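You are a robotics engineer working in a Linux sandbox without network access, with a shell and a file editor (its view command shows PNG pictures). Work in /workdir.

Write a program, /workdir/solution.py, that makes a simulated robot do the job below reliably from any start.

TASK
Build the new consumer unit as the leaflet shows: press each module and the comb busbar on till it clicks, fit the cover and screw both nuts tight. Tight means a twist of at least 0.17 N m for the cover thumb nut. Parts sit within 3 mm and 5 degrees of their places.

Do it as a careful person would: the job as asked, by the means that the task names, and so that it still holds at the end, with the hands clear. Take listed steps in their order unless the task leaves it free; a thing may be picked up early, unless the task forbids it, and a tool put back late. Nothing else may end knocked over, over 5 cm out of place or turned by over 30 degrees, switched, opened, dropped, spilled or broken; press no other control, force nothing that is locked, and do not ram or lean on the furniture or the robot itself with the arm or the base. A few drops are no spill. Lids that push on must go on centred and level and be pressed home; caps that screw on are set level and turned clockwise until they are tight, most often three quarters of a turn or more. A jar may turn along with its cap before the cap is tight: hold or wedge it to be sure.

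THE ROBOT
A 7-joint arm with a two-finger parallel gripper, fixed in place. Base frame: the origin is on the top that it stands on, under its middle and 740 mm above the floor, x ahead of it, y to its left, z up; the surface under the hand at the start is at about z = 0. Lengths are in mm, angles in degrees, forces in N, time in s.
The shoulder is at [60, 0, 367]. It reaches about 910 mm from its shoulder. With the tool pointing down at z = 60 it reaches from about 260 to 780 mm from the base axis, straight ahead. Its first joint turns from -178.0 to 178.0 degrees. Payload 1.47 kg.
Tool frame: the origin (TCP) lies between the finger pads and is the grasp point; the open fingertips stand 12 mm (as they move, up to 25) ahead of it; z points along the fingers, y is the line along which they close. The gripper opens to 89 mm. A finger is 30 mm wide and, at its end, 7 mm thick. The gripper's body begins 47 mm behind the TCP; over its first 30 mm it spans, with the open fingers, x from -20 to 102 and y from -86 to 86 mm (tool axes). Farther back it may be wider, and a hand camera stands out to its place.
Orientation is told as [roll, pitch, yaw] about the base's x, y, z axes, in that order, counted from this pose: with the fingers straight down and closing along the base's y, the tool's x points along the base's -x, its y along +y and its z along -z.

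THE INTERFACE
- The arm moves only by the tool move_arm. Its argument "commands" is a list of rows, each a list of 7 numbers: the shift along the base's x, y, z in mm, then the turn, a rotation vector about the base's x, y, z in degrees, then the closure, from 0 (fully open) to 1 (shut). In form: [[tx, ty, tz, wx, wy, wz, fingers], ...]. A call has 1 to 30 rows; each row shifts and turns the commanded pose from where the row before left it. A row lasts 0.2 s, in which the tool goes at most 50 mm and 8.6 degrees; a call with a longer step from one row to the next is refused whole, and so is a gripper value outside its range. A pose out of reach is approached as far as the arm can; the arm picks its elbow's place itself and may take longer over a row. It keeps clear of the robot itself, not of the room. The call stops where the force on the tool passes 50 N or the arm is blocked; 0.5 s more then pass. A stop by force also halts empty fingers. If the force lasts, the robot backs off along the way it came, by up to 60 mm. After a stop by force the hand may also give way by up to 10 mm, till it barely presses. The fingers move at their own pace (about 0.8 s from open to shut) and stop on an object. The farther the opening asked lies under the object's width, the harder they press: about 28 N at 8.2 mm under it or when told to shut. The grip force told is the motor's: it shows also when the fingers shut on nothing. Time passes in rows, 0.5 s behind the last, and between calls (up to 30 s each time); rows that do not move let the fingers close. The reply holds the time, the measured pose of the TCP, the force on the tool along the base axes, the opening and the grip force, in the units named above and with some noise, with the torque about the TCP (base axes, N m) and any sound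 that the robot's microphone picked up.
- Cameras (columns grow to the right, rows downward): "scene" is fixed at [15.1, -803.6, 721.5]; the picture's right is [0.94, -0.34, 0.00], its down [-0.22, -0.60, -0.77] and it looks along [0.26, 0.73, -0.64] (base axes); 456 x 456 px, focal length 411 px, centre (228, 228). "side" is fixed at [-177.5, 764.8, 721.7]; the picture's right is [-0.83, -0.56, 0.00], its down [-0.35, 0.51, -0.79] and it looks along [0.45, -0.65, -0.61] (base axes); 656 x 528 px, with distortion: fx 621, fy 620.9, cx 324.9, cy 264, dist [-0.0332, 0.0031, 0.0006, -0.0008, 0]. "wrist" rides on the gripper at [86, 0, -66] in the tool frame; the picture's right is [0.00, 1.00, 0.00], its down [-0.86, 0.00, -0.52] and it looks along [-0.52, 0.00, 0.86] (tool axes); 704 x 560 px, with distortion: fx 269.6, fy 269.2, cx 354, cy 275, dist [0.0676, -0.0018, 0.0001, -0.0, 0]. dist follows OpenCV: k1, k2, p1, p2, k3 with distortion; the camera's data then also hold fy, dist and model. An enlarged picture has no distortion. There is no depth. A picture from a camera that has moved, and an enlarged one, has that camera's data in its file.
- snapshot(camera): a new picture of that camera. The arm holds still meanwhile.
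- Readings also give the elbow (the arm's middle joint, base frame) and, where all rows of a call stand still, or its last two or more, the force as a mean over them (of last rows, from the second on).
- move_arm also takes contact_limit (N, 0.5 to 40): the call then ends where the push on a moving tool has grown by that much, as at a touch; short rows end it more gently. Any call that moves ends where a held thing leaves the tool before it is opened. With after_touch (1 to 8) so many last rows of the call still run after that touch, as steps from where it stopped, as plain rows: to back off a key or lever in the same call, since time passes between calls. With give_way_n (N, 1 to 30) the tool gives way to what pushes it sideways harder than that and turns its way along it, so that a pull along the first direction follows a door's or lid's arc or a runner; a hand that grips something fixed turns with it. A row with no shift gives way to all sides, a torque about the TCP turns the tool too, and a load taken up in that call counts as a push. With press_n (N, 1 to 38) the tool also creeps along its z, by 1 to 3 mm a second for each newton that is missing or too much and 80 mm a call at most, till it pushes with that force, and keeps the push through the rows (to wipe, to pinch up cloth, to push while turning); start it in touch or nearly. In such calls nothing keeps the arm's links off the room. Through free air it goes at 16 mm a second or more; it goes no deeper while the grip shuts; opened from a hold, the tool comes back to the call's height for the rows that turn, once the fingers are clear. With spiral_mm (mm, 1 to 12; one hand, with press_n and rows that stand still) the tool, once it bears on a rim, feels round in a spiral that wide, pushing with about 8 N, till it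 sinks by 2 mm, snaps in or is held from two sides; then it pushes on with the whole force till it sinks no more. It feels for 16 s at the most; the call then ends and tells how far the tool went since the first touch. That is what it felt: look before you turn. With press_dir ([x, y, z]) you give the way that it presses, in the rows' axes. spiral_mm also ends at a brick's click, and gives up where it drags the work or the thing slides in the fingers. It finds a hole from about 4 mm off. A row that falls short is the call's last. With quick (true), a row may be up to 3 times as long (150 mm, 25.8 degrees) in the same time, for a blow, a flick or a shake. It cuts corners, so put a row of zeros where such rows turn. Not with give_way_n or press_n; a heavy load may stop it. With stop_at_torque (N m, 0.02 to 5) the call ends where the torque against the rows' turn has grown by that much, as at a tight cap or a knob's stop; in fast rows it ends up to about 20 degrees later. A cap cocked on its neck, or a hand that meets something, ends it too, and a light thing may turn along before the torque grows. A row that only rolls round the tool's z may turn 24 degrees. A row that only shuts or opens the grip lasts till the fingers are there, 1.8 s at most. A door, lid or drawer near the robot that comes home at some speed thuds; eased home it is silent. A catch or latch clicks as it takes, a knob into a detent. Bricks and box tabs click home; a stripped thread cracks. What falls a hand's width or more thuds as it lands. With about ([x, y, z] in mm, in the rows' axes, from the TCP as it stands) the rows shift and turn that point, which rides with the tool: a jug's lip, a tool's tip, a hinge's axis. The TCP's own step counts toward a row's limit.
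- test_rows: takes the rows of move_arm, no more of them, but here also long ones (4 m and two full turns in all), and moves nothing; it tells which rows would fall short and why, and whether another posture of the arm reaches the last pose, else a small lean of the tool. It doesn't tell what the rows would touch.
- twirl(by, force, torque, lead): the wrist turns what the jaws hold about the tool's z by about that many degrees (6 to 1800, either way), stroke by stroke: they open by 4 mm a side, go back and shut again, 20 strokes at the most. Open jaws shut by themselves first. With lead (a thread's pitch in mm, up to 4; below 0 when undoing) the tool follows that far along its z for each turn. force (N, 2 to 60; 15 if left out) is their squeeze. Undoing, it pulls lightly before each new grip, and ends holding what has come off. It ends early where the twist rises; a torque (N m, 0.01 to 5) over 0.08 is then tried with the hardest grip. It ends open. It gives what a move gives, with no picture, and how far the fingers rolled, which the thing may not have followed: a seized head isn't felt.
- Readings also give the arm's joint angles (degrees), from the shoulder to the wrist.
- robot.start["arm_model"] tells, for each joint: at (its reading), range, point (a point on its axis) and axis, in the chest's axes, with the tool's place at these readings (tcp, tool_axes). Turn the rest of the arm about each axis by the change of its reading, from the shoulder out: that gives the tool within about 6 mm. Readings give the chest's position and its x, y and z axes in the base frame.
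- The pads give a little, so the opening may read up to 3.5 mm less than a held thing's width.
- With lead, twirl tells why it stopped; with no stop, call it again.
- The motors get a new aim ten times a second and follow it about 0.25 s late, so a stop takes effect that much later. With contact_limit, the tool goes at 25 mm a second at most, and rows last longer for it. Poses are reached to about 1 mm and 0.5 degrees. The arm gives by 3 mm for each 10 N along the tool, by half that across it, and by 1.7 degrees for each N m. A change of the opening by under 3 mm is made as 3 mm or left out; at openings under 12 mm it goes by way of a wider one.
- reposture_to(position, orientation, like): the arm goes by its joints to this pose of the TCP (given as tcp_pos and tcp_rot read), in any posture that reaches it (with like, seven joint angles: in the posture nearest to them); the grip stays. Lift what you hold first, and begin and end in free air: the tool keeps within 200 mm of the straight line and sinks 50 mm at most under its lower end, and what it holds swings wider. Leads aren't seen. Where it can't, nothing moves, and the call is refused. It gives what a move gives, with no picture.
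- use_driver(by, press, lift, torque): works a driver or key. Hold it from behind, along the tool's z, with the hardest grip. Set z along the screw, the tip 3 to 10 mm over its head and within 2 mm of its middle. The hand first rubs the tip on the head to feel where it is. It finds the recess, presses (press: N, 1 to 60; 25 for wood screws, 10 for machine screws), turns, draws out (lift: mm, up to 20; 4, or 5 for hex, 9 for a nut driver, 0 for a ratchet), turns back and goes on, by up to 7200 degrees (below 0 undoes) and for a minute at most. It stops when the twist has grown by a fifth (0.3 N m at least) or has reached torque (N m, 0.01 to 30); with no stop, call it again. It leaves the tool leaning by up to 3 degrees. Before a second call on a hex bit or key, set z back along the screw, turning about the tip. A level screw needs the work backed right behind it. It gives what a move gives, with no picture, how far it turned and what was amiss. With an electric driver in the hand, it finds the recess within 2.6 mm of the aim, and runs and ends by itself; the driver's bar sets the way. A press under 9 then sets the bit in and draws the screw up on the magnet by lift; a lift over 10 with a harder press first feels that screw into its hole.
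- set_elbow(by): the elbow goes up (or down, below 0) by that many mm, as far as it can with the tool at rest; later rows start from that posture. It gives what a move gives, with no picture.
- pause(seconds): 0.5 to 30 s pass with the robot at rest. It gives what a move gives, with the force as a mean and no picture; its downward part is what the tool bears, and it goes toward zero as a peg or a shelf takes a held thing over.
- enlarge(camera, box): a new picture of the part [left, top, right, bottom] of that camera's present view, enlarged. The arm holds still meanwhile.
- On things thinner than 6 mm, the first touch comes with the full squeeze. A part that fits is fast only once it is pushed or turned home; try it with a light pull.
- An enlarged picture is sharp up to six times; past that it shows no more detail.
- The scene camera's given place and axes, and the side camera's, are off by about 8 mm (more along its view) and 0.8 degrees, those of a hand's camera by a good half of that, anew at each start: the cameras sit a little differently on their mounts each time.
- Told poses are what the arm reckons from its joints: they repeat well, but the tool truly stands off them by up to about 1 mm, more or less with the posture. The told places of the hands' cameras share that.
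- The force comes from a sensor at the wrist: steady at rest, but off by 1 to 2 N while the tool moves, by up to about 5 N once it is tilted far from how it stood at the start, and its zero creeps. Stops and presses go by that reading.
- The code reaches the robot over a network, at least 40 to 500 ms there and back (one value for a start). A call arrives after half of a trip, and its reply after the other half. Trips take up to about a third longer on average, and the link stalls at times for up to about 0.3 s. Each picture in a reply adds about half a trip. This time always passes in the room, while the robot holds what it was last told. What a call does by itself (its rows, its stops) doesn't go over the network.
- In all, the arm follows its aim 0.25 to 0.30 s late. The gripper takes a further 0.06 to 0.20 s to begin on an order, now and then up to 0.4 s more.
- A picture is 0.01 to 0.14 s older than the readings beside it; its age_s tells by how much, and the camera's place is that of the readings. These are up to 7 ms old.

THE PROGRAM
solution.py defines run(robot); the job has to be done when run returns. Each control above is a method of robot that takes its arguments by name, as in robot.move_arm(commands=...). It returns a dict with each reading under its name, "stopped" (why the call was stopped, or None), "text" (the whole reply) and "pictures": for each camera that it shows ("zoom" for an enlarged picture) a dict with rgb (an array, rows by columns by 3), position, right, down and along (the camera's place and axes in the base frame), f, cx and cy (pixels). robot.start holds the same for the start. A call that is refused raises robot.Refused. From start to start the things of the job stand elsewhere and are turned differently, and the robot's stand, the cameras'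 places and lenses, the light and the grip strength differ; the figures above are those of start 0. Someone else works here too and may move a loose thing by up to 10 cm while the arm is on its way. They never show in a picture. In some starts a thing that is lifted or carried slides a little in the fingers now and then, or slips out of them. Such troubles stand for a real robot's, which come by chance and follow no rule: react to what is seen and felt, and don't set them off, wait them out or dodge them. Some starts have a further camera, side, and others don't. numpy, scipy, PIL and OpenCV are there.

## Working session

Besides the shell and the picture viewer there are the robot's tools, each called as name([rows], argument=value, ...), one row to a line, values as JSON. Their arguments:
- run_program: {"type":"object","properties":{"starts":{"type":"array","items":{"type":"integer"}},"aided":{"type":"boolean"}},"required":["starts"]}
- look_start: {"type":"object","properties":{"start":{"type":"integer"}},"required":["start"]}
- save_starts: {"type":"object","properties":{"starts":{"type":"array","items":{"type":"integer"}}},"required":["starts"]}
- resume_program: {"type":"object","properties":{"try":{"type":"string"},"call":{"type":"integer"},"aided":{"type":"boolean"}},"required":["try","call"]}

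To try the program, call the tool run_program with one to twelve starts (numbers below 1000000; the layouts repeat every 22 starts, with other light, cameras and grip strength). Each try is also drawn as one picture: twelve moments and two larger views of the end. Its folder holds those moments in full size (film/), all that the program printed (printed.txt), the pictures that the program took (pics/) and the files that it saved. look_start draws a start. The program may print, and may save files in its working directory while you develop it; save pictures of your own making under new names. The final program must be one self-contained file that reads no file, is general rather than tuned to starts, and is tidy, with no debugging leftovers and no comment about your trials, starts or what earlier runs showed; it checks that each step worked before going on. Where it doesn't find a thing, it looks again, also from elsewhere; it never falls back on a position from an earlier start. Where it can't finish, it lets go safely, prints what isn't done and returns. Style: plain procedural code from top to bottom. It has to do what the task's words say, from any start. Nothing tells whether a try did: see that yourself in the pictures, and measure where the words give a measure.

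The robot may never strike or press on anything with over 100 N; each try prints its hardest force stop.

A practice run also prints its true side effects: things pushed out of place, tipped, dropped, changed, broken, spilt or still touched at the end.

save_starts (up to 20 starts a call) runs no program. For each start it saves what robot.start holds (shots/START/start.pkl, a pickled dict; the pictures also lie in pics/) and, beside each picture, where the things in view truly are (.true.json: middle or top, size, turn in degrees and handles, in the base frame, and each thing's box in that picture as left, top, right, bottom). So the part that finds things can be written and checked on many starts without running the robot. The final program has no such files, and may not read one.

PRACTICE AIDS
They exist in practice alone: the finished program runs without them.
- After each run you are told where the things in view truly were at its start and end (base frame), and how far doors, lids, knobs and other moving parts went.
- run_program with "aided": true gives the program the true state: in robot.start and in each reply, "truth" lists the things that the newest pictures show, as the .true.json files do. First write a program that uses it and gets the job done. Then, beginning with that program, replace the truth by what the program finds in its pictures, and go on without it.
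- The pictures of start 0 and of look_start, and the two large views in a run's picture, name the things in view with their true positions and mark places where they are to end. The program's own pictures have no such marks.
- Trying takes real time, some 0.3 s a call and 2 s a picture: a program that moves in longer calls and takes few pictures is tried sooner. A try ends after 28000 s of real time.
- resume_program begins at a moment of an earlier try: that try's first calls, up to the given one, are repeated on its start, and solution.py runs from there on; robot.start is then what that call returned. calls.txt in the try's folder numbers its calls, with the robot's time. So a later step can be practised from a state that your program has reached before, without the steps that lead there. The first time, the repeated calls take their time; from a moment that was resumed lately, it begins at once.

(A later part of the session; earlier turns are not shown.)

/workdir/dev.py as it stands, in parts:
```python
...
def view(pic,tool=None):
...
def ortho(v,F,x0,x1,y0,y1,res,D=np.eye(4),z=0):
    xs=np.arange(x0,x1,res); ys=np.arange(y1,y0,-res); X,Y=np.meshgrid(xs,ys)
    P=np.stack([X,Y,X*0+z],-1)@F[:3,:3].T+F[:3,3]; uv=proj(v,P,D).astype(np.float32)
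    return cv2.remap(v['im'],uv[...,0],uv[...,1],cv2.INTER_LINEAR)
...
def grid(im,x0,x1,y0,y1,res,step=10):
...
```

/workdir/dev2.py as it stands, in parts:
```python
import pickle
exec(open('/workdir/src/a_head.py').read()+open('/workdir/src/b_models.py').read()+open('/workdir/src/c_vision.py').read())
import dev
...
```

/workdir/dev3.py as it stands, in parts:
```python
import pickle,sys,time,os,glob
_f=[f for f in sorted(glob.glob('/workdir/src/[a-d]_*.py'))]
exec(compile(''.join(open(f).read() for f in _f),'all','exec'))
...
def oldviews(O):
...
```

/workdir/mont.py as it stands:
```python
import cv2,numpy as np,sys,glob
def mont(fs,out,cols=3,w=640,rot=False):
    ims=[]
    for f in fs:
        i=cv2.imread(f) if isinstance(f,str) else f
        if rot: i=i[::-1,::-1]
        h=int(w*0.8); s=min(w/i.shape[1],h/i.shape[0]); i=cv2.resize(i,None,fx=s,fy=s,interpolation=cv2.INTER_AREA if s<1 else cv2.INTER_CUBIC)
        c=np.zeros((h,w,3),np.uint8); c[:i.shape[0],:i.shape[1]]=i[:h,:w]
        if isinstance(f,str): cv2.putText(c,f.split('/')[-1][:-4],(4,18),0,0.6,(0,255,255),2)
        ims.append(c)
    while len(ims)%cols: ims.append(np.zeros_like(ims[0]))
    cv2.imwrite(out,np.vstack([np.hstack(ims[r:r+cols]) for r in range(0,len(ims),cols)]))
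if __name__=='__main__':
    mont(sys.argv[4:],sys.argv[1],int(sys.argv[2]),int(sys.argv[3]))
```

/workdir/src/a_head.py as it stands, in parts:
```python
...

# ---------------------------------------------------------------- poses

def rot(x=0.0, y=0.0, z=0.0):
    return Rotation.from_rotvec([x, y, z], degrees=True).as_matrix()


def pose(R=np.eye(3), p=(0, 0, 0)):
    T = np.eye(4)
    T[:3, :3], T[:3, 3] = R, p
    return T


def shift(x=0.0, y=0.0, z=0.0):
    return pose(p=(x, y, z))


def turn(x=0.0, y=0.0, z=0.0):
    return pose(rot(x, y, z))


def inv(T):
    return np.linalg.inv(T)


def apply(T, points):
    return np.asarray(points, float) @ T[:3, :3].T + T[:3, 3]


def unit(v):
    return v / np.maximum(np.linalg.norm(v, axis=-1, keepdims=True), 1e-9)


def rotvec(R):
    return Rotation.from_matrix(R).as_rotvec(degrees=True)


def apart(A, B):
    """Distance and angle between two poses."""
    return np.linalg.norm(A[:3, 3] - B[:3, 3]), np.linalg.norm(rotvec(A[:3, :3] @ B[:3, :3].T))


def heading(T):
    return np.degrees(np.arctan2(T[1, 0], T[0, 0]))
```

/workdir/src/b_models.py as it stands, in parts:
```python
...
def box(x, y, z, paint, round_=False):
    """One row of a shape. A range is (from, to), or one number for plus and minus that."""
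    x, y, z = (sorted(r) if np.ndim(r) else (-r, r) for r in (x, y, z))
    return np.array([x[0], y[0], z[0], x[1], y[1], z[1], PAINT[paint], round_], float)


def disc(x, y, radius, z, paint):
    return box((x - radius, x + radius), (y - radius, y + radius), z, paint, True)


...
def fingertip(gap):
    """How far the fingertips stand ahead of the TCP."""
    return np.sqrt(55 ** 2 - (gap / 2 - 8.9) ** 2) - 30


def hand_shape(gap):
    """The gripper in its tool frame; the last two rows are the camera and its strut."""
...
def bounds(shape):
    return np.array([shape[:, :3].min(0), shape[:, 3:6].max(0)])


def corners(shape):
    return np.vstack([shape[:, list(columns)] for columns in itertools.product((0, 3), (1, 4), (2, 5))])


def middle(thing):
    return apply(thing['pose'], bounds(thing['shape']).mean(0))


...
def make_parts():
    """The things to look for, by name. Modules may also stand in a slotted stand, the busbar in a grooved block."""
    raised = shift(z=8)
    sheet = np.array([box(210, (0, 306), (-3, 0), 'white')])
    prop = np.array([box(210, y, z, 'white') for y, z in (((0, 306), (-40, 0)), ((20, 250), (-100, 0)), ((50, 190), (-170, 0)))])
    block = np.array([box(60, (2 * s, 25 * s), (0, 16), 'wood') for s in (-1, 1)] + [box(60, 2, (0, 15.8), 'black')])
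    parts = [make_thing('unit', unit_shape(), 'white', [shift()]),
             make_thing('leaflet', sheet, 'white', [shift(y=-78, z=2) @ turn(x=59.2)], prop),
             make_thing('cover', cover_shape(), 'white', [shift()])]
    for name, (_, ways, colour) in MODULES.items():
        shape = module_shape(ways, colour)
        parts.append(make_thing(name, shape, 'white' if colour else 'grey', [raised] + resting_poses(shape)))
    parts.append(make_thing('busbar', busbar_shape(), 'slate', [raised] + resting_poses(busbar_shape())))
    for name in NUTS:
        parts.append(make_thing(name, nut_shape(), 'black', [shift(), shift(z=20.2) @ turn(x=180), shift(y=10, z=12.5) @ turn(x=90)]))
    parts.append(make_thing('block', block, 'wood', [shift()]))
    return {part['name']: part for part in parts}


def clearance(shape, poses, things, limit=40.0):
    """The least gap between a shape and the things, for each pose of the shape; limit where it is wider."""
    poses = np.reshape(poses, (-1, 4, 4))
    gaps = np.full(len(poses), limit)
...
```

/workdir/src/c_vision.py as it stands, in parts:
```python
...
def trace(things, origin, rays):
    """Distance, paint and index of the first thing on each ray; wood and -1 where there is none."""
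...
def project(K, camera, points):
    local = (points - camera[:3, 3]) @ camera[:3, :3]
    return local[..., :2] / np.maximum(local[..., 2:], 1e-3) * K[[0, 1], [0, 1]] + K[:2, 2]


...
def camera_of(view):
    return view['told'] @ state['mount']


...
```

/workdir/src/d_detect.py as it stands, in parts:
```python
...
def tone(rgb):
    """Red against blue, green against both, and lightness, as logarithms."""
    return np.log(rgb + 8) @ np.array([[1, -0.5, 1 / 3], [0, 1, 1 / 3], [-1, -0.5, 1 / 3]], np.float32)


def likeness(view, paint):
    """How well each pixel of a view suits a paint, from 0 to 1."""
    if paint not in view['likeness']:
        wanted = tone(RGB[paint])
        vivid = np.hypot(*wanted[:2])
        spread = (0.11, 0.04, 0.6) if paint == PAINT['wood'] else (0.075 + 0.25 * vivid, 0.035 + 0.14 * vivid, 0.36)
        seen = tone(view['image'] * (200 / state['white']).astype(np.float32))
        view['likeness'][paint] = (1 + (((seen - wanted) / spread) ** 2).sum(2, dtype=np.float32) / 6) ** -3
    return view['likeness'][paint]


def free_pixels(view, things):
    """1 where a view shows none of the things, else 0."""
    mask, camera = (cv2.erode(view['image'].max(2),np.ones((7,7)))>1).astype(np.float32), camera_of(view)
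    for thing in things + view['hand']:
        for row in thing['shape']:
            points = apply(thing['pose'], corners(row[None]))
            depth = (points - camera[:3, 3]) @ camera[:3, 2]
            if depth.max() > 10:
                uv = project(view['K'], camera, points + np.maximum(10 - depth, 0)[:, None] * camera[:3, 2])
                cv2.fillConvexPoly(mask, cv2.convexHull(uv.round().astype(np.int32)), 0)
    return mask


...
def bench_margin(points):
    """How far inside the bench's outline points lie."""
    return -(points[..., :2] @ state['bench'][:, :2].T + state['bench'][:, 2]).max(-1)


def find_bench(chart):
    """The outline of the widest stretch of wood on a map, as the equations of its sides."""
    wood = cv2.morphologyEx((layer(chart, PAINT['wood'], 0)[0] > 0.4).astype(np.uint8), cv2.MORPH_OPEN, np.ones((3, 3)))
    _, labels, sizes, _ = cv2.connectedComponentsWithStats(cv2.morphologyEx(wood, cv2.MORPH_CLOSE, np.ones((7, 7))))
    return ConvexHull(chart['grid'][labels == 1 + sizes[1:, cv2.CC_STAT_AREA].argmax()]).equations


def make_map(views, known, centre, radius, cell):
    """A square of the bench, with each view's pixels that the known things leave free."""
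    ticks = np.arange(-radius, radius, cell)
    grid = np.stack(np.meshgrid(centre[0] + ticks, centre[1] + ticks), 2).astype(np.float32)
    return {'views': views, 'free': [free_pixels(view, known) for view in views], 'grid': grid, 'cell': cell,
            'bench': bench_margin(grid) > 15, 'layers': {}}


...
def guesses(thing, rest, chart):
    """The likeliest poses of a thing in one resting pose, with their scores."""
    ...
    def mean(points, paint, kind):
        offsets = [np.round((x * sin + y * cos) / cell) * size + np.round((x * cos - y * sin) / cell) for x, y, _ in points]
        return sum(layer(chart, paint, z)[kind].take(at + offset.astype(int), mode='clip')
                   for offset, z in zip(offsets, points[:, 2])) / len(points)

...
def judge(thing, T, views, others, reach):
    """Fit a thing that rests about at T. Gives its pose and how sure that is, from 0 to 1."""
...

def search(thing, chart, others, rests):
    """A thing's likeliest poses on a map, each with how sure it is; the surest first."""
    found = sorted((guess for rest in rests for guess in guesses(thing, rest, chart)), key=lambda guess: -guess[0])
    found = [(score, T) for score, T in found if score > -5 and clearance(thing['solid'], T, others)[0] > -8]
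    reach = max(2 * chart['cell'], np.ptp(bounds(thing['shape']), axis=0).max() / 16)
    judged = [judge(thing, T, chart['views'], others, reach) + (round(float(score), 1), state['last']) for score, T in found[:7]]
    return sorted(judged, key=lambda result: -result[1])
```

```bash
cd /workdir && cat > src/e_plan.py <<'EOF'
# ---------------------------------------------------------------- the arm and its paths

JOINT_POINTS = np.array([[60, 0, 367], [60, 0, 367], [60, 0, 660], [112.5, 0, 660],
                         [35, 0, 1002.5], [35, 0, 1002.5], [-41, 0, 1099.5]])
JOINT_LIMITS = np.array([[-171, -112, -171, 1, -173, -91, -169], [171, 114, 171, 177, 173, 174, 169]])
TOOL_AT_ZERO = pose(rot(z=180), (-41, 0, 1249.3))
CAMERA_ON_TOOL = pose(rot(z=90) @ rot(x=-31.13), (86.41, 0, -66.13))
DOWN = turn(y=180)
TRAVEL_HEIGHT = 120


def arm(joints):
    """Tool poses, joint points and joint axes for rows of joint angles."""
    T, points, axes = np.tile(np.eye(4), (len(joints), 1, 1)), [], []
    for i, point in enumerate(JOINT_POINTS):
        axis = np.eye(3)[2 - i % 2]
        points.append(T[:, :3, :3] @ point + T[:, :3, 3])
        axes.append(T[:, :3, :3] @ axis)
        T[:, :3, :3] = T[:, :3, :3] @ Rotation.from_rotvec(joints[:, i, None] * axis, degrees=True).as_matrix()
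        T[:, :3, 3] = points[-1] - T[:, :3, :3] @ point
    return T @ TOOL_AT_ZERO, np.stack(points, 1), np.stack(axes, 1)


def solve(tools, seeds):
    """Joint angles that reach the tool poses, from the seeds on, and what each posture costs; inf if it fails."""
    joints, ease = np.array(seeds, float), np.array([1, 1, 0.05, 1, 1, 1, 1])
    for _ in range(35):
        T, points, axes = arm(joints)
        twist = Rotation.from_matrix(tools[:, :3, :3] @ T[:, :3, :3].transpose(0, 2, 1)).as_rotvec()
        error = np.c_[tools[:, :3, 3] - T[:, :3, 3], 200 * twist]
        J = np.concatenate([np.cross(axes, T[:, None, :3, 3] - points), 200 * axes], 2) * ease[:, None]
        step = np.degrees(J @ np.linalg.solve(J.transpose(0, 2, 1) @ J + 50 * np.eye(6), error[..., None]))[..., 0] * ease
        joints += step * np.minimum(1, 25 / np.abs(step).max(1, keepdims=True).clip(1e-9))
        joints[:, :6], joints[:, 6] = joints[:, :6].clip(*JOINT_LIMITS[:, :6]), (joints[:, 6] + 180) % 360 - 180
    margin = np.minimum(joints - JOINT_LIMITS[0], JOINT_LIMITS[1] - joints)
    cost = (joints[:, 4] / 110) ** 2 + np.exp(-margin / 8).sum(1) + np.exp(-np.abs(joints[:, 5]) / 10)
    return joints, np.where((np.linalg.norm(error, axis=1) < 0.5) & (margin[:, 6] >= 0), cost, np.inf)


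def postures(tools):
    """The best elbow-up posture for each tool pose, and its cost."""
    wrist = tools[:, :3, 3] - 240 * tools[:, :3, 2] - JOINT_POINTS[0]
    facing = np.degrees(np.arctan2(wrist[:, 1], wrist[:, 0]))[:, None] * np.eye(7)[0]
    wrists = np.array([[0, 5, 0, 115, 0, 60, 0], [0, 5, 0, 115, 140, -60, 0], [0, 5, 0, 115, -140, -60, 0]])
    joints, cost = solve(np.tile(tools, (3, 1, 1)), (facing + wrists[:, None]).reshape(-1, 7))
    best = cost.reshape(3, -1).argmin(0) * len(tools) + np.arange(len(tools))
    return joints[best], cost[best]


def lowest(shape, poses):
    return (poses[..., 2, :3] @ corners(shape).T).min(-1) + poses[..., 2, 3]


def obstacles(*skipped):
    return [thing for thing in things.values() if thing['pose'] is not None and not any(thing is other for other in skipped)]


def links_clear(joints):
    """Whether the forearm and the wrist keep off everything in these postures."""
    points = arm(joints)[1]
    along = [points[:, a] + f * (points[:, b] - points[:, a]) for a, b, f in ((3, 4, 0), (3, 4, 0.35), (3, 4, 0.7), (5, 6, 0), (5, 6, 0.7))]
    poses = np.array([shift(*point) for point in np.vstack(along)])
    return (clearance(box(45, 45, 45, 'white')[None], poses, obstacles(things['column'])).reshape(5, -1) > 12).all(0) & (points[:, 5, 2] > 90)


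def route(start, goal, gap, part=None):
    """Postures that lead from one posture to another, above the bench's things and around the tall ones."""
    bodies = [(hand_shape(gap), np.eye(4))] + ([(part['solid'], part['in_hand'])] if part else [])

    def gaps(joints):
        tools = arm(joints)[0]
        heights = np.min([lowest(shape, tools @ T) for shape, T in bodies], 0) - TRAVEL_HEIGHT + 35
        return np.min([heights] + [clearance(shape, tools @ T, obstacles(part)) for shape, T in bodies], 0)

    def clear(a, b):
        joints = np.linspace(a, b, int(np.abs((b - a) * (1, 1, 1, 1, 0.6, 0.6, 0.4)).max() / 2.5) + 2)
        grown = np.minimum(*[max(end, 0) - 3 + 0.1 * np.abs(joints - q).max(1) for end, q in zip(ends, (start, goal))])
        return (gaps(joints) > np.minimum(20, grown)).all() and links_clear(joints).all()

    ends, random = gaps(np.array([start, goal])), np.random.default_rng(0)
    if clear(start, goal):
        return [goal]
    for spread in np.linspace(0.2, 2.5, 150):
        nudge = spread * (random.normal(size=7) * (8, 8, 0, 8, 8, 12, 20) + (0, -12, 0, 0, 0, 0, 0))
        for shares in ([0.5], [0.1, 0.9]):
            path = [start] + [(start + share * (goal - start) + nudge).clip(*JOINT_LIMITS) for share in shares] + [goal]
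            if all(clear(a, b) for a, b in zip(path, path[1:])):
                return path[1:]
    return None


# ---------------------------------------------------------------- grips and carries

def make_grips(part, zones, sideways):
    """The ways to grip a part. A zone is the box between the pads and the axis along which they close.

    Each grip has the tool's pose in the part's frame, the width gripped, and a cost that falls with the area held.
    """
    tools, widths, costs = [], [], []
    for zone, axis, frame in zones:
        ends, across = zone[:6].reshape(2, 3), np.eye(3)[axis]
        width = np.ptp(ends[:, axis])
        patch = np.array(list(itertools.product(*[[0] if k == axis else np.linspace(-0.46, 0.46, 12) for k in range(3)])))
        patch = apply(frame, ends.mean(0) + patch * np.ptp(ends, axis=0))
        first = np.array([0, 0, -1.0] if axis < 2 else [1.0, 0, 0])
        base = frame @ pose(np.c_[np.cross(across, first), across, first], ends.mean(0))
        for flip, lean, depth, aside in itertools.product((0, 180), range(0, 360, 15), (-4, -1, 2, 5, 8, 12, 17), sideways):
            T = base @ turn(z=flip) @ turn(y=lean) @ shift(aside, 0, depth - fingertip(width))
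            on_pad = apply(inv(T), patch) - (0, 0, fingertip(width))
            held = (np.abs(on_pad[:, 0]) < 14) & (on_pad[:, 2] < -0.5) & (on_pad[:, 2] > -35)
            area = held.mean() * np.prod(np.ptp(ends, axis=0)) / width
            if area > 45:
                off_centre = np.linalg.norm(on_pad[held, 0].mean()) / 25 + np.linalg.norm(patch[held].mean(0) - bounds(part['shape']).mean(0)) / 60
                tools.append(T), widths.append(width), costs.append(150 / area + off_centre)
    tools, widths, costs = np.array(tools), np.array(widths), np.array(costs)
    free = np.zeros(len(tools), bool)
    for width in np.unique(widths):
        some = widths == width
        free[some] = clearance(hand_shape(width + 4), tools[some], [dict(part, pose=np.eye(4))], 3.0) > 1.6
    return {'tool': tools[free], 'width': widths[free], 'cost': costs[free]}


def grip_costs(tools, widths, others):
    """What the tool poses cost for their lean and their tightness; inf where the hand doesn't fit."""
    costs = np.where(tools[:, 2, 2] < -0.2, (np.degrees(np.arccos(np.clip(-tools[:, 2, 2], -1, 1))) / 50) ** 2, np.inf)
    for width in np.unique(widths):
        some = np.flatnonzero((widths == width) & np.isfinite(costs))
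        for shape in (hand_shape(width), hand_shape(width + 8)):
            some = some[lowest(shape, tools[some]) > 1.2]
        room = clearance(hand_shape(width + 8), tools[some], others, 12.0)
        extra = np.full(len(tools), np.inf)
        extra[some] = np.where(room > 1.5, 3 / room.clip(1) + 1 / lowest(hand_shape(width), tools[some]), np.inf)
        costs[widths == width] += extra[widths == width]
    return costs


def way_out(T, joints, grip, width, part):
    """A straight or bent path from the tool pose T up to free air, clear with the part and with an open hand."""
    resting = dict(part, pose=T @ inv(grip))
    others = obstacles(part)
    outward = unit(np.r_[T[:2, 3] - JOINT_POINTS[0, :2], 0])
    inward = 0.7 * outward * np.sign(450 - np.linalg.norm(T[:2, 3] - JOINT_POINTS[0, :2]))
    rise = TRAVEL_HEIGHT - min(lowest(hand_shape(width), T), lowest(part['solid'], resting['pose']))
    up = np.array([0, 0, 1.0])
    for first, direction in ((20, up), (20, -T[:3, 2]), (20, up + inward), (5, -T[:3, 2])):
        if direction[2] < 0.4:
            continue
        corner, hover = first * up, first * up + direction / direction[2] * max(rise - first, 15)
        steps = np.vstack([np.linspace(0, corner, 3), np.linspace(corner, hover, 14)[1:]])
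        tools = np.array([shift(*step) @ T for step in steps])
        load = clearance(part['solid'], tools @ inv(grip), others, 3.0)
        gaps = [gap for gap in (width + 20, width + 13, width + 8) if gap < 88
                and clearance(hand_shape(gap), tools, others, 9.0).min() > (1.5 if gap < width + 9 else 4)
                and clearance(hand_shape(gap), tools, [resting], 3.0).min() > 1 and lowest(hand_shape(gap), T) > 1]
        if gaps and load.min() > min(1, load[0]) - 1:
            path, cost = solve(tools, np.tile(joints, (len(tools), 1)))
            if np.isfinite(cost).all() and np.abs(np.diff(path, axis=0)).max() < 12 and links_clear(path).all():
                return {'corner': corner, 'hover': hover, 'joints': path[-1], 'gap': gaps[0], 'tool': T}
    return None


def plan_carry(part, targets, allowed=None):
    """Choose a grip and one of the target poses for a part, with the ways to take it and to set it down."""
    grips, others = part['grips'], obstacles(part)
    chosen = np.arange(len(grips['tool'])) if allowed is None else np.flatnonzero(allowed)
    costs = grips['cost'][chosen] + grip_costs(part['pose'] @ grips['tool'][chosen], grips['width'][chosen], others)
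    chosen, costs = chosen[np.isfinite(costs)], costs[np.isfinite(costs)]
    if not len(chosen) or not len(targets):
        return None
    pick_joints, extra = postures(part['pose'] @ grips['tool'][chosen])
    costs = costs + extra
    tools = (np.array([T for T, _ in targets])[:, None] @ grips['tool'][chosen]).reshape(-1, 4, 4)
    which = np.tile(np.arange(len(chosen)), len(targets))
    lean = np.where(tools[:, 2, 2] < -0.2, 1 + tools[:, 2, 2], np.inf)
    rough = (np.array([cost for _, cost in targets])[:, None] + costs).ravel()
    order = np.argsort(rough + 2 * lean)[:np.isfinite(rough + lean).sum()]
    picks = {}
    for batch in np.array_split(order[:6000], max(1, min(len(order), 6000) // 300)):
        total = rough[batch] + grip_costs(tools[batch], grips['width'][chosen[which[batch]]], others)
        batch, total = batch[np.isfinite(total)], total[np.isfinite(total)]
        if not len(batch):
            continue
        joints, extra = postures(tools[batch])
        total += extra + np.abs(joints - pick_joints[which[batch]]).max(1) / 400
        for k in np.argsort(total)[:min(40, np.isfinite(total).sum())]:
            i = which[batch[k]]
            grip, width = grips['tool'][chosen[i]], grips['width'][chosen[i]]
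            if i not in picks:
                picks[i] = way_out(part['pose'] @ grip, pick_joints[i], grip, width, part)
            place = picks[i] and way_out(tools[batch[k]], joints[k], grip, width, part)
            if place:
                return {'grip': grip, 'width': width, 'pick': picks[i], 'place': place,
                        'target': targets[batch[k] // len(chosen)][0], 'cost': total[k]}
    return None


def free_spots(part):
    """Places on the bench with room around them, within easy reach, and their costs; the best few."""
    points = np.stack(np.meshgrid(np.arange(-600, 700, 30), np.arange(-700, 700, 30), [0]), 3).reshape(-1, 3)
    reach, size = np.linalg.norm(points[:, :2] - JOINT_POINTS[0, :2], axis=1), np.ptp(bounds(part['shape']), axis=0).max() / 2
    keep = (reach > 290) & (reach < 600) & (bench_margin(points) > size + 40)
    points, reach = points[keep], reach[keep]
    room = clearance(box(1, 1, (0, 150), 'white')[None], [shift(*point) for point in points], obstacles(part), 300.0) - size
    costs = np.where(room > 15, 50 / room.clip(1, 90), np.inf) + np.abs(reach - 440) / 300 + np.linalg.norm(points - middle(part), axis=1) / 600
    spots = []
    while len(spots) < 4 and np.isfinite(costs).any():
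        spots.append((points[costs.argmin()], costs.min()))
        costs[np.linalg.norm(points - spots[-1][0], axis=1) < 80] = np.inf
    return spots


def plan_step(part, seats):
    """The carry that takes a part to its seat; failing that, one that leaves it better placed on the bench."""
    straight = part['grips']['tool'][:, 2, 2] < -np.cos(np.radians(part['lean'] + 1))
    if not part['name'].endswith(('isolator', 'breaker', 'module')) or True:
        plan = plan_carry(part, [(T, 0) for T in seats], straight & part['seating'])
    if plan:
        return dict(plan, final=True)
    spots = free_spots(part)
    for rest in sorted(part['rests'], key=lambda T: -round(T[2, 2], 2)):
        if lowest(part['shape'], rest) < 1:
            plan = plan_carry(part, [(shift(*point) @ turn(z=yaw) @ rest, cost) for point, cost in spots for yaw in range(0, 360, 30)])
            if plan:
                return dict(plan, final=False)
    return None


def viewpoints(thing, distance, count):
    """Postures that show a thing well from differing sides, in the order in which to visit them."""
    centre, tools = middle(thing), []
    for yaw, slope, far in itertools.product(range(0, 360, 30), (0, 20, 40), (1, 1.3)):
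        camera = turn(z=yaw) @ turn(x=180 - slope) @ shift(z=-distance * far)
        tools.append(shift(*centre) @ camera @ inv(CAMERA_ON_TOOL))
    tools, hand = np.array(tools), hand_shape(88)
    tools = tools[(lowest(hand, tools) > TRAVEL_HEIGHT) & (clearance(hand, tools, obstacles()) > 30)]
    joints, costs = postures(tools)
    eyes, marks = (tools @ CAMERA_ON_TOOL)[:, :3, 3], apply(thing['pose'], corners(np.r_[bounds(thing['shape']).ravel()][None]))
    marks = centre + 0.7 * (marks - centre)
    hidden = [np.mean(trace(obstacles(thing), eye, unit(marks - eye))[0] < np.linalg.norm(marks - eye, axis=1) - 25) for eye in eyes]
    rays = unit(eyes - centre)
    costs += 4 * np.array(hidden) + np.linalg.norm(eyes - centre, axis=1) / distance + 2 * (1 - rays[:, 2]) + np.where(links_clear(joints), 0, np.inf)
    chosen, last = [], state['joints']
    while len(chosen) < count and np.isfinite(costs).any():
        k = np.argmin(costs + np.abs(joints - last).max(1) / 300)
        chosen.append(joints[k])
        last = joints[k]
        costs += 2 * np.exp(-(np.linalg.norm(rays - rays[k], axis=1) / 0.4) ** 2) + 0.7 * np.exp(-((joints[:, 6] - last[6]) / 50) ** 2)
    return chosen


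EOF
python3 - <<'EOF'
s=open('/workdir/src/a_head.py').read()
s=s.replace("""

# ---------------------------------------------------------------- poses""","""
things = {}   # everything in the room, by name, with its pose once that is known
state = {}    # the robot's last readings and the camera's calibration


# ---------------------------------------------------------------- poses""",1)
open('/workdir/src/a_head.py','w').write(s)
s=open('/workdir/src/b_models.py').read()
s=s.replace("""    return {part['name']: part for part in parts}
""","""    return {part['name']: part for part in parts}


def add_fixture(name, rows, T=np.eye(4)):
    things[name] = {'name': name, 'shape': np.array(rows), 'solid': np.array(rows), 'pose': T}
""")
open('/workdir/src/b_models.py','w').write(s)
EOF
cat > src/f_motion.py <<'EOF'
# ---------------------------------------------------------------- moving and looking

def note(reply):
    """Keep a reply's readings; a held part rides with the tool."""
    state['tool'] = pose(Rotation.from_euler('xyz', reply['tcp_rot'], degrees=True).as_matrix(), reply['tcp_pos']) @ DOWN
    state['joints'], state['gap'] = np.array(reply['joint angles']), reply['finger_gap']
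    if state['held']:
        state['held']['pose'] = state['tool'] @ state['held']['in_hand']
    return reply


def glide(robot, T, speed=150, rest=0, **options):
    """Move the tool straight to the pose T."""
    offset, twist = T[:3, 3] - state['tool'][:3, 3], rotvec(T[:3, :3] @ state['tool'][:3, :3].T)
    count = min(30 - rest, 1 + int(max(np.linalg.norm(offset) / (0.2 * speed), np.linalg.norm(twist) / 6)))
    rows = [[*offset / count, *twist / count, state['closure']]] * count + [[0] * 6 + [state['closure']]] * rest
    return note(robot.move_arm(commands=np.array(rows).tolist(), **options))


def settle(robot, T, tolerance=0.25):
    """Close in on the pose T in free air."""
    for _ in range(4):
        distance, angle = apart(T, state['tool'])
        if distance < tolerance and angle < tolerance:
            break
        glide(robot, T, 60, rest=1)


def set_gap(robot, gap):
    state['closure'] = float(np.clip(1 - gap / 88.7, 0, 1))
    return note(robot.move_arm(commands=[[0] * 6 + [state['closure']]] * 3))


def check_hold():
    """Raise if the part that should be in the hand has left it."""
    part = state['held']
    if part and state['gap'] < part['width'] - 5:
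        state['held'] = None
        raise RuntimeError(f"the {part['name']} slipped out of the fingers")


def swing(robot, joints):
    """Go to a posture by the joints, in pieces short enough to keep to the straight way between the postures."""
    count = 1 + int(np.abs((joints - state['joints']) * (1, 1, 1, 1, 0.6, 0.6, 0.3)).max() / 70)
    for like in np.linspace(state['joints'], joints, count + 1)[1:]:
        T = arm(like[None])[0][0]
        angles = Rotation.from_matrix((T @ DOWN)[:3, :3]).as_euler('xyz', degrees=True)
        try:
            reply = note(robot.reposture_to(position=T[:3, 3].tolist(), orientation=angles.tolist(), like=like.tolist()))
        except robot.Refused as refusal:
            raise RuntimeError(f'the arm refused a posture: {refusal}')
        check_hold()
        if apart(T, state['tool'])[0] > 15:
            raise RuntimeError(f"the arm stopped on its way: {reply['stopped']}")


def travel(robot, joints):
    path = route(state['joints'], joints, state['gap'], state['held'])
    if path is None:
        raise RuntimeError('no clear way for the arm')
    for posture in path:
        swing(robot, posture)


def look(robot, points=None):
    """An enlarged picture from the hand camera that holds the given points, or the middle of its view."""
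    size, frame = np.array([704, 560]), np.array([[140, 40], [630, 432]])
    if points is not None:
        uv = project(state['lens'], state['tool'] @ CAMERA_ON_TOOL @ state['mount'], points).clip(0, size)
        half = size / 2 * np.clip(((np.ptp(uv, axis=0) + 16) / size).max(), 0.18, 1)
        frame = ((uv.min(0) + uv.max(0)) / 2).clip(half, size - half) + [-half, half]
    picture = robot.enlarge(camera='wrist', box=frame.round().astype(int).ravel().tolist())['pictures']['zoom']
    axes = Rotation.from_matrix(np.c_[picture['right'], picture['down'], picture['along']]).as_matrix()
    told = pose(axes, picture['position'] - state['camera_offset'])
    hand = {'shape': hand_shape(state['gap'])[:-2], 'pose': told @ inv(CAMERA_ON_TOOL)}
    return {'image': cv2.GaussianBlur(picture['rgb'].astype(np.float32), (0, 0), 0.8), 'K': lens_of(picture),
            'told': told, 'hand': [hand], 'likeness': {}}


def lens_of(picture):
    return np.array([[picture['f'], 0, picture['cx'] - 0.5], [0, picture.get('fy', picture['f']), picture['cy'] - 0.5], [0, 0, 1]])


def around(thing, margin):
    """The corners of a thing's box, widened on the level by a margin."""
    points = apply(thing['pose'], corners(bounds(thing['shape']).reshape(1, 6)))
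    return (points[:, None] + margin * np.array([[1, 0, 0], [-1, 0, 0], [0, 1, 0], [0, -1, 0]])).reshape(-1, 3)


def survey(robot):
    """Pictures of the whole bench from high above it."""
    glide(robot, shift(z=max(0, 410 - state['tool'][2, 3])) @ state['tool'])
    bearings = np.arange(-120, 91, 30)
    if state['tool'][1, 3] > 0:
        bearings = bearings[::-1]
    views = []
    for bearing in bearings:
        camera = shift(x=JOINT_POINTS[0, 0]) @ turn(z=bearing) @ shift(440, 0, 500) @ turn(x=180)
        swing(robot, postures((camera @ inv(CAMERA_ON_TOOL))[None])[0][0])
        views.append(look(robot))
    return views


EOF
python3 - <<'EOF'
import sys; sys.path.insert(0,'/workdir')
s=open('/workdir/dev3.py').read().replace('[a-d]_','[a-g]_'); open('/workdir/dev3.py','w').write(s)
from dev3 import *
print(CAMERA_ON_TOOL)
camera = shift(x=60) @ turn(z=0) @ shift(440, 0, 500) @ turn(x=180); T=camera@inv(CAMERA_ON_TOOL); print(T,postures(T[None]))
O,t=pickle.load(open(f'/workdir/runs/008_start44/o.pkl','rb')); print(oldviews(O)[3]['told'],O[3][1])
EOF
```

```text
[[  0.    -0.86  -0.52  86.41]
 [  1.     0.     0.     0.  ]
 [  0.    -0.52   0.86 -66.13]
 [  0.     0.     0.     1.  ]]
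[[  0.     1.     0.   500.  ]
 [  0.86  -0.     0.52 -39.78]
 [  0.52  -0.    -0.86 398.72]
 [  0.     0.     0.     1.  ]] (array([[ -20.37,   -1.01,   -0.02,  109.21,   29.13,   84.48, -116.54]]), array([0.07]))
[[  0.99  -0.17   0.   493.18]
 [ -0.17  -0.99  -0.   -76.41]
 [  0.     0.    -1.   500.34]
 [  0.     0.     0.     1.  ]] [[   0.15    0.99    0.09  486.4 ]
 [   0.84   -0.17    0.51 -115.7 ]
 [   0.52   -0.     -0.86  399.1 ]
 [   0.      0.      0.      1.  ]]
```

```bash
cd /workdir && cat > /tmp/g2.py <<'EOF'
import sys; sys.path.insert(0,'/workdir')
from dev3 import *
ims=[]
for s,k in ((55,3),(55,2),(62,1),(62,3),(44,5),(44,2)):
    V,th,m=pickle.load(open(f'/tmp/sv{s}.pkl','rb')); v=V[k]; v['T']=v['told']@m
    ims.append(dev.grid(dev.ortho(v,np.eye(4),-200,260,-230,230,.7),-200,260,-230,230,.7,20))
mont(ims,'v/a.png',3,800)
im=cv2.imread('v/a.png'); cv2.imwrite('v/a.png',np.hstack([im[:,:640],im[:,800:1440],im[:,1600:2240]]))
EOF
python3 /tmp/g2.py
```

```text
(no output)
```

View /workdir/v/a.png

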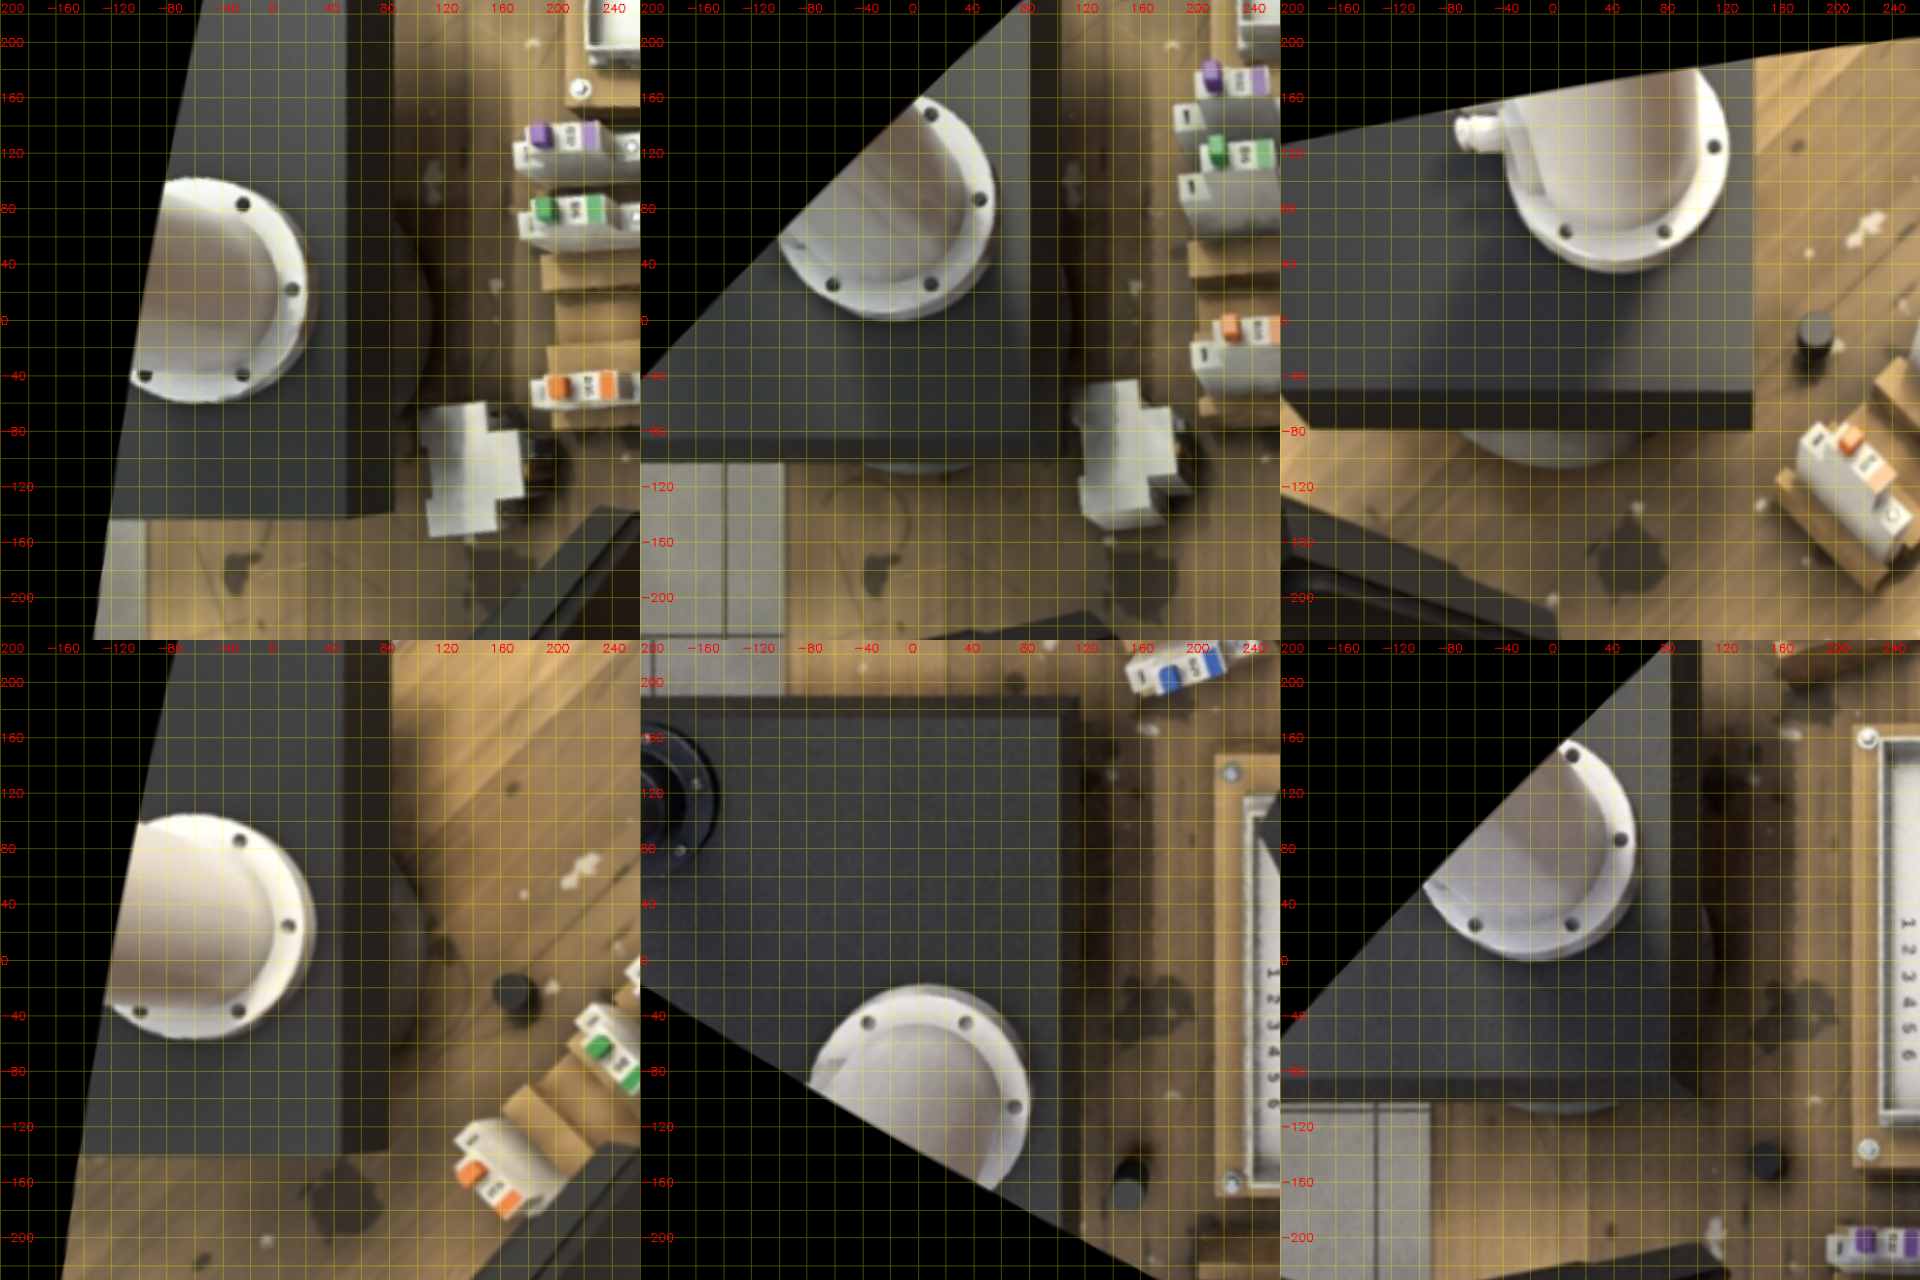

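```bash
cd /workdir && python3 - <<'EOF'
s=open('src/d_detect.py').read()
s=s.replace("""        seen = tone(view['image'] * (200 / state['white']).astype(np.float32))
        view['likeness'][paint] = (1 + (((seen - wanted) / spread) ** 2).sum(2, dtype=np.float32) / 6) ** -3
""","""        seen = tone(view['image'] * (200 / state['white']).astype(np.float32))
        value = (1 + (((seen - wanted.astype(np.float32)) / np.float32(spread)) ** 2).sum(2) / 6) ** -3
        view['likeness'][paint] = value if paint == PAINT['wood'] else value * (1 - likeness(view, PAINT['wood']))
""")
s=s.replace("mask, camera = (cv2.erode(view['image'].max(2),np.ones((7,7)))>1).astype(np.float32), camera_of(view)","mask, camera = np.ones(view['image'].shape[:2], np.float32), camera_of(view)")
a=s.index("def search")
s=s[:a]+'''def search(thing, chart, others, rests):
    """A thing's likeliest poses on a map, each with how sure it is; the surest first."""
    reach, judged = max(2 * chart['cell'], np.ptp(bounds(thing['shape']), axis=0).max() / 14), []
    for rest in rests:
        found = [(score, T) for score, T in guesses(thing, rest, chart) if score > 0 and clearance(thing['solid'], T, others)[0] > -8]
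        judged += [judge(thing, T, chart['views'], others, reach) + (round(float(score), 1), state['last']) for score, T in found]
    return sorted(judged, key=lambda result: -result[1])


'''
open('src/d_detect.py','w').write(s)
EOF
cat > src/g_steps.py <<'EOF'
# ---------------------------------------------------------------- getting to know the bench

def begin(robot):
    things.clear()
    things.update(make_parts())
    add_fixture('stand', [box((-215, 141), (-130, 219), (70, 101), 'slate'), disc(0, 0, 110, (0, 70), 'slate'),
                          disc(-90, 180, 45, (101, 1200), 'slate')])
    add_fixture('column', [disc(60, 0, 65, (101, 430), 'white')])
    state.update(held=None, closure=0.0, mount=np.eye(4), bench=np.array([[0, 0, -1e3]]))
    note(robot.start)
    picture = robot.start['pictures']['wrist']
    state['lens'] = lens_of(picture)
    state['camera_offset'] = picture['position'] - (state['tool'] @ CAMERA_ON_TOOL)[:3, 3]


def find_large_things(views):
    pixels = np.vstack([view['image'][:400:4, ::4].reshape(-1, 3) for view in views])
    state['white'] = np.median(pixels[pixels.min(1) > np.percentile(pixels.min(1), 91)], 0)
    state['bench'] = find_bench(make_map(views, obstacles(), (250, 0), 950, 6))
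    for name in ('unit', 'leaflet', 'cover'):
        thing = things[name]
        found = search(thing, make_map(views, obstacles(thing), (250, 0), 950, 6), obstacles(thing), thing['rests'])
        print(name, [(round(f[1], 2), f[2], f[3]) for f in found])
        thing['pose'] = found[0][0]


def calibrate(robot):
    """Find the unit's exact pose and the camera's true place on the hand, from pictures all round the unit."""
    base, views = things['unit'], []
    for joints in viewpoints(base, 300, 6):
        travel(robot, joints)
        views.append(look(robot, around(base, 15)))
    base['pose'] = shift(*base['pose'][:2, 3]) @ turn(z=heading(base['pose']))
    base['pose'], edges, state['mount'] = fit(base, views, obstacles(base), (10, 10, 0.5, 0.1, 0.1, 3),
                                              (14, 12, 10, 8, 6, 5, 4, 3, 2, 2, 1.5, 1, 1), mount_slack=(6, 0.7))
    print('calibration', edges, state['mount'][:3, 3], rotvec(state['mount'][:3, :3]), base['pose'][:3, 3], heading(base['pose']))
    add_fixture('wall', [box(1500, (420, 500), (0, 1500), 'red')], base['pose'])


EOF
cat > src/z_dev.py <<'EOF'
import pickle, time
np.set_printoptions(precision=2, suppress=True, linewidth=200)
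DEV = {'views': [], 'truth': [], 'tag': ''}
_look, _note, _swing = look, note, swing
def look(robot, points=None):
    v = _look(robot, points)
    DEV['views'].append(dict(jpg=cv2.imencode('.jpg', v['image'].round().astype(np.uint8), [1, 97, cv2.IMWRITE_JPEG_SAMPLING_FACTOR, cv2.IMWRITE_JPEG_SAMPLING_FACTOR_444])[1], K=v['K'], told=v['told'], hand=v['hand'], tag=DEV['tag'], mount=state['mount'],
                             poses={n: t['pose'] for n, t in things.items()}, held=state['held'] and state['held']['name'], t=DEV.get('t')))
    return v
def note(reply):
    DEV['t'] = reply['time_s']; DEV['truth'] += reply.get('truth', []); DEV['reply'] = reply
    return _note(reply)
def swing(robot, joints):
    t, q = DEV['t'], state['joints']
    _swing(robot, joints)
    if np.abs(joints - state['joints']).max() > 8: print('  swing off', joints.round(), state['joints'].round(), DEV['t'] - t)
def dump():
    pickle.dump(dict(views=DEV['views'], truth=DEV['truth'], state={k: v for k, v in state.items() if k != 'held'}), open('o.pkl', 'wb'))
EOF
cat > src/x1.py <<'EOF'
def run(robot):
    t0 = time.process_time()
    begin(robot); DEV['tag'] = 'survey'
    _e = robot.enlarge
    def enl(**k):
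        r = _e(**k); DEV['truth'] += r.get('truth', []); return r
    robot.enlarge = enl
    try:
        views = survey(robot)
        find_large_things(views); DEV['tag'] = 'calib'
        calibrate(robot)
        seen = []
        for t in list(DEV['truth']):
            if t['name'].startswith(('slotted', 'consumer unit leaflet')) or any(np.linalg.norm(np.array(t['centre']) - c) < 8 for c in seen): continue
            seen.append(t['centre'])
            s = max(t['size']) / 2
            th = dict(shape=box(s, s, t['size'][2] / 3, 'white')[None], pose=shift(*t['centre']))
            DEV['tag'] = (t['name'], t['centre'])
            sk = things['cover'] if 'unit cover' in t['name'] else th
            for q in viewpoints(sk, 250 if s < 100 else 320, 2):
                travel(robot, q); look(robot, around(th, 60))
    finally:
        print('cpu', time.process_time() - t0); dump()
EOF
cat > build.sh <<'EOF'
#!/bin/sh
# build.sh [dev files...] : concatenates the sources into solution.py
cd /workdir; cat src/[a-h]_*.py "$@" > solution.py
EOF
chmod +x build.sh; ./build.sh src/z_dev.py src/x1.py; python3 -c "import solution"
```

```text
(no output)
```

run_program(starts=[66], aided=true)

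```text
start 66: the program ran to its end; ended at 135 s after 93 calls; force stops 0; side effects: none; picture: runs/010_start66/film.png
truly, at the start (base frame, mm): consumer unit cover middle [438.0, 399.0, 41.0], turned -131.0 degrees; red isolator switch middle [402.0, 190.0, 18.0], turned -21.0 degrees; earth leakage breaker middle [250.0, -319.0, 46.0], turned -92.0 degrees; purple toggle breaker middle [253.0, -220.0, 46.0], turned -92.0 degrees; blue toggle breaker middle [206.0, 234.0, 46.0], turned -71.0 degrees; orange toggle breaker middle [248.0, -373.0, 46.0], turned -92.0 degrees; yellow toggle breaker middle [157.0, 379.0, 46.0], turned -71.0 degrees; green toggle breaker middle [252.0, -265.0, 46.0], turned -92.0 degrees; grey blanking module middle [436.0, 5.0, 33.0], turned 175.0 degrees; comb busbar middle [501.0, -359.0, 8.0], turned -179.0 degrees; cover thumb nut middle [278.0, -488.0, 11.0], turned -137.0 degrees; cover thumb nut middle [154.0, -150.0, 11.0], turned 131.0 degrees; consumer unit leaflet middle [582.0, -90.0, 133.0], turned -91.0 degrees
truly, at the end (base frame, mm): consumer unit cover middle [438.0, 399.0, 41.0], turned -131.0 degrees; red isolator switch middle [402.0, 190.0, 18.0], turned -21.0 degrees; earth leakage breaker middle [250.0, -319.0, 46.0], turned -92.0 degrees; purple toggle breaker middle [253.0, -220.0, 46.0], turned -92.0 degrees; blue toggle breaker middle [206.0, 234.0, 46.0], turned -71.0 degrees; orange toggle breaker middle [248.0, -373.0, 46.0], turned -92.0 degrees; yellow toggle breaker middle [157.0, 379.0, 46.0], turned -71.0 degrees; green toggle breaker middle [252.0, -265.0, 46.0], turned -92.0 degrees; grey blanking module middle [436.0, 5.0, 33.0], turned 175.0 degrees; comb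 busbar middle [501.0, -359.0, 8.0], turned -179.0 degrees; cover thumb nut middle [278.0, -488.0, 11.0], turned -137.0 degrees; cover thumb nut middle [154.0, -150.0, 11.0], turned 131.0 degrees; grooved block middle [370.0, -250.0, 8.0], turned -90.0 degrees; slotted stand middle [251.0, -296.0, 11.0], turned -92.0 degrees; consumer unit leaflet middle [582.0, -90.0, 133.0], turned -91.0 degrees
  swing off [  40.   -1.   -0.  109.   29.   84. -117.] [  53.   -1.  -13.  109.   29.   85. -117.] 1.5
  swing off [  10.   -1.   -0.  109.   29.   84. -117.] [  36.   -1.  -26.  109.   29.   84. -116.] 2.5
  swing off [ -50.   -1.   -0.  109.   29.   84. -117.] [ -28.   -1.  -23.  109.   29.   84. -117.] 1.5
  swing off [-110.   -1.   -0.  109.   29.   84. -117.] [ -93.   -1.  -17.  109.   29.   84. -116.] 2.1999999999999993
  swing off [-140.   -1.   -0.  109.   29.   84. -117.] [-106.   -1.  -34.  109.   29.   84. -116.] 1.9000000000000004
unit [(np.float64(0.51), 47.8, (np.float64(0.68), np.float64(0.38))), (np.float64(0.32), 42.6, (np.float64(0.34), np.float64(0.31))), (np.float64(0.17), 41.5, (np.float64(0.09), np.float64(0.3))), (np.float64(0.14), 38.7, (np.float64(0.08), np.float64(0.27)))]
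leaflet [(np.float64(0.85), 24.5, (np.float64(0.89), np.float64(0.8))), (np.float64(0.72), 34.7, (np.float64(0.68), np.float64(0.76))), (np.float64(0.23), 32.7, (np.float64(0.08), np.float64(0.7))), (np.float64(0.19), 23.8, (np.float64(0.06), np.float64(0.59)))]
cover [(np.float64(0.7), 101.0, (np.float64(0.89), np.float64(0.55))), (np.float64(0.05), 66.6, (np.float64(0.07), np.float64(0.03)))]
calibration 0.7983340640070145 [ 1.52  2.66 -5.19] [ 0.69  0.33 -0.29] [311.34   0.14  -0.32] -90.1758600218645
  swing off [ 88.   5.   0. 136. -11.  44. -54.] [ 78.   5.  10. 136. -13.  44. -53.] 2.6000000000000085
cpu 5.738428549
```

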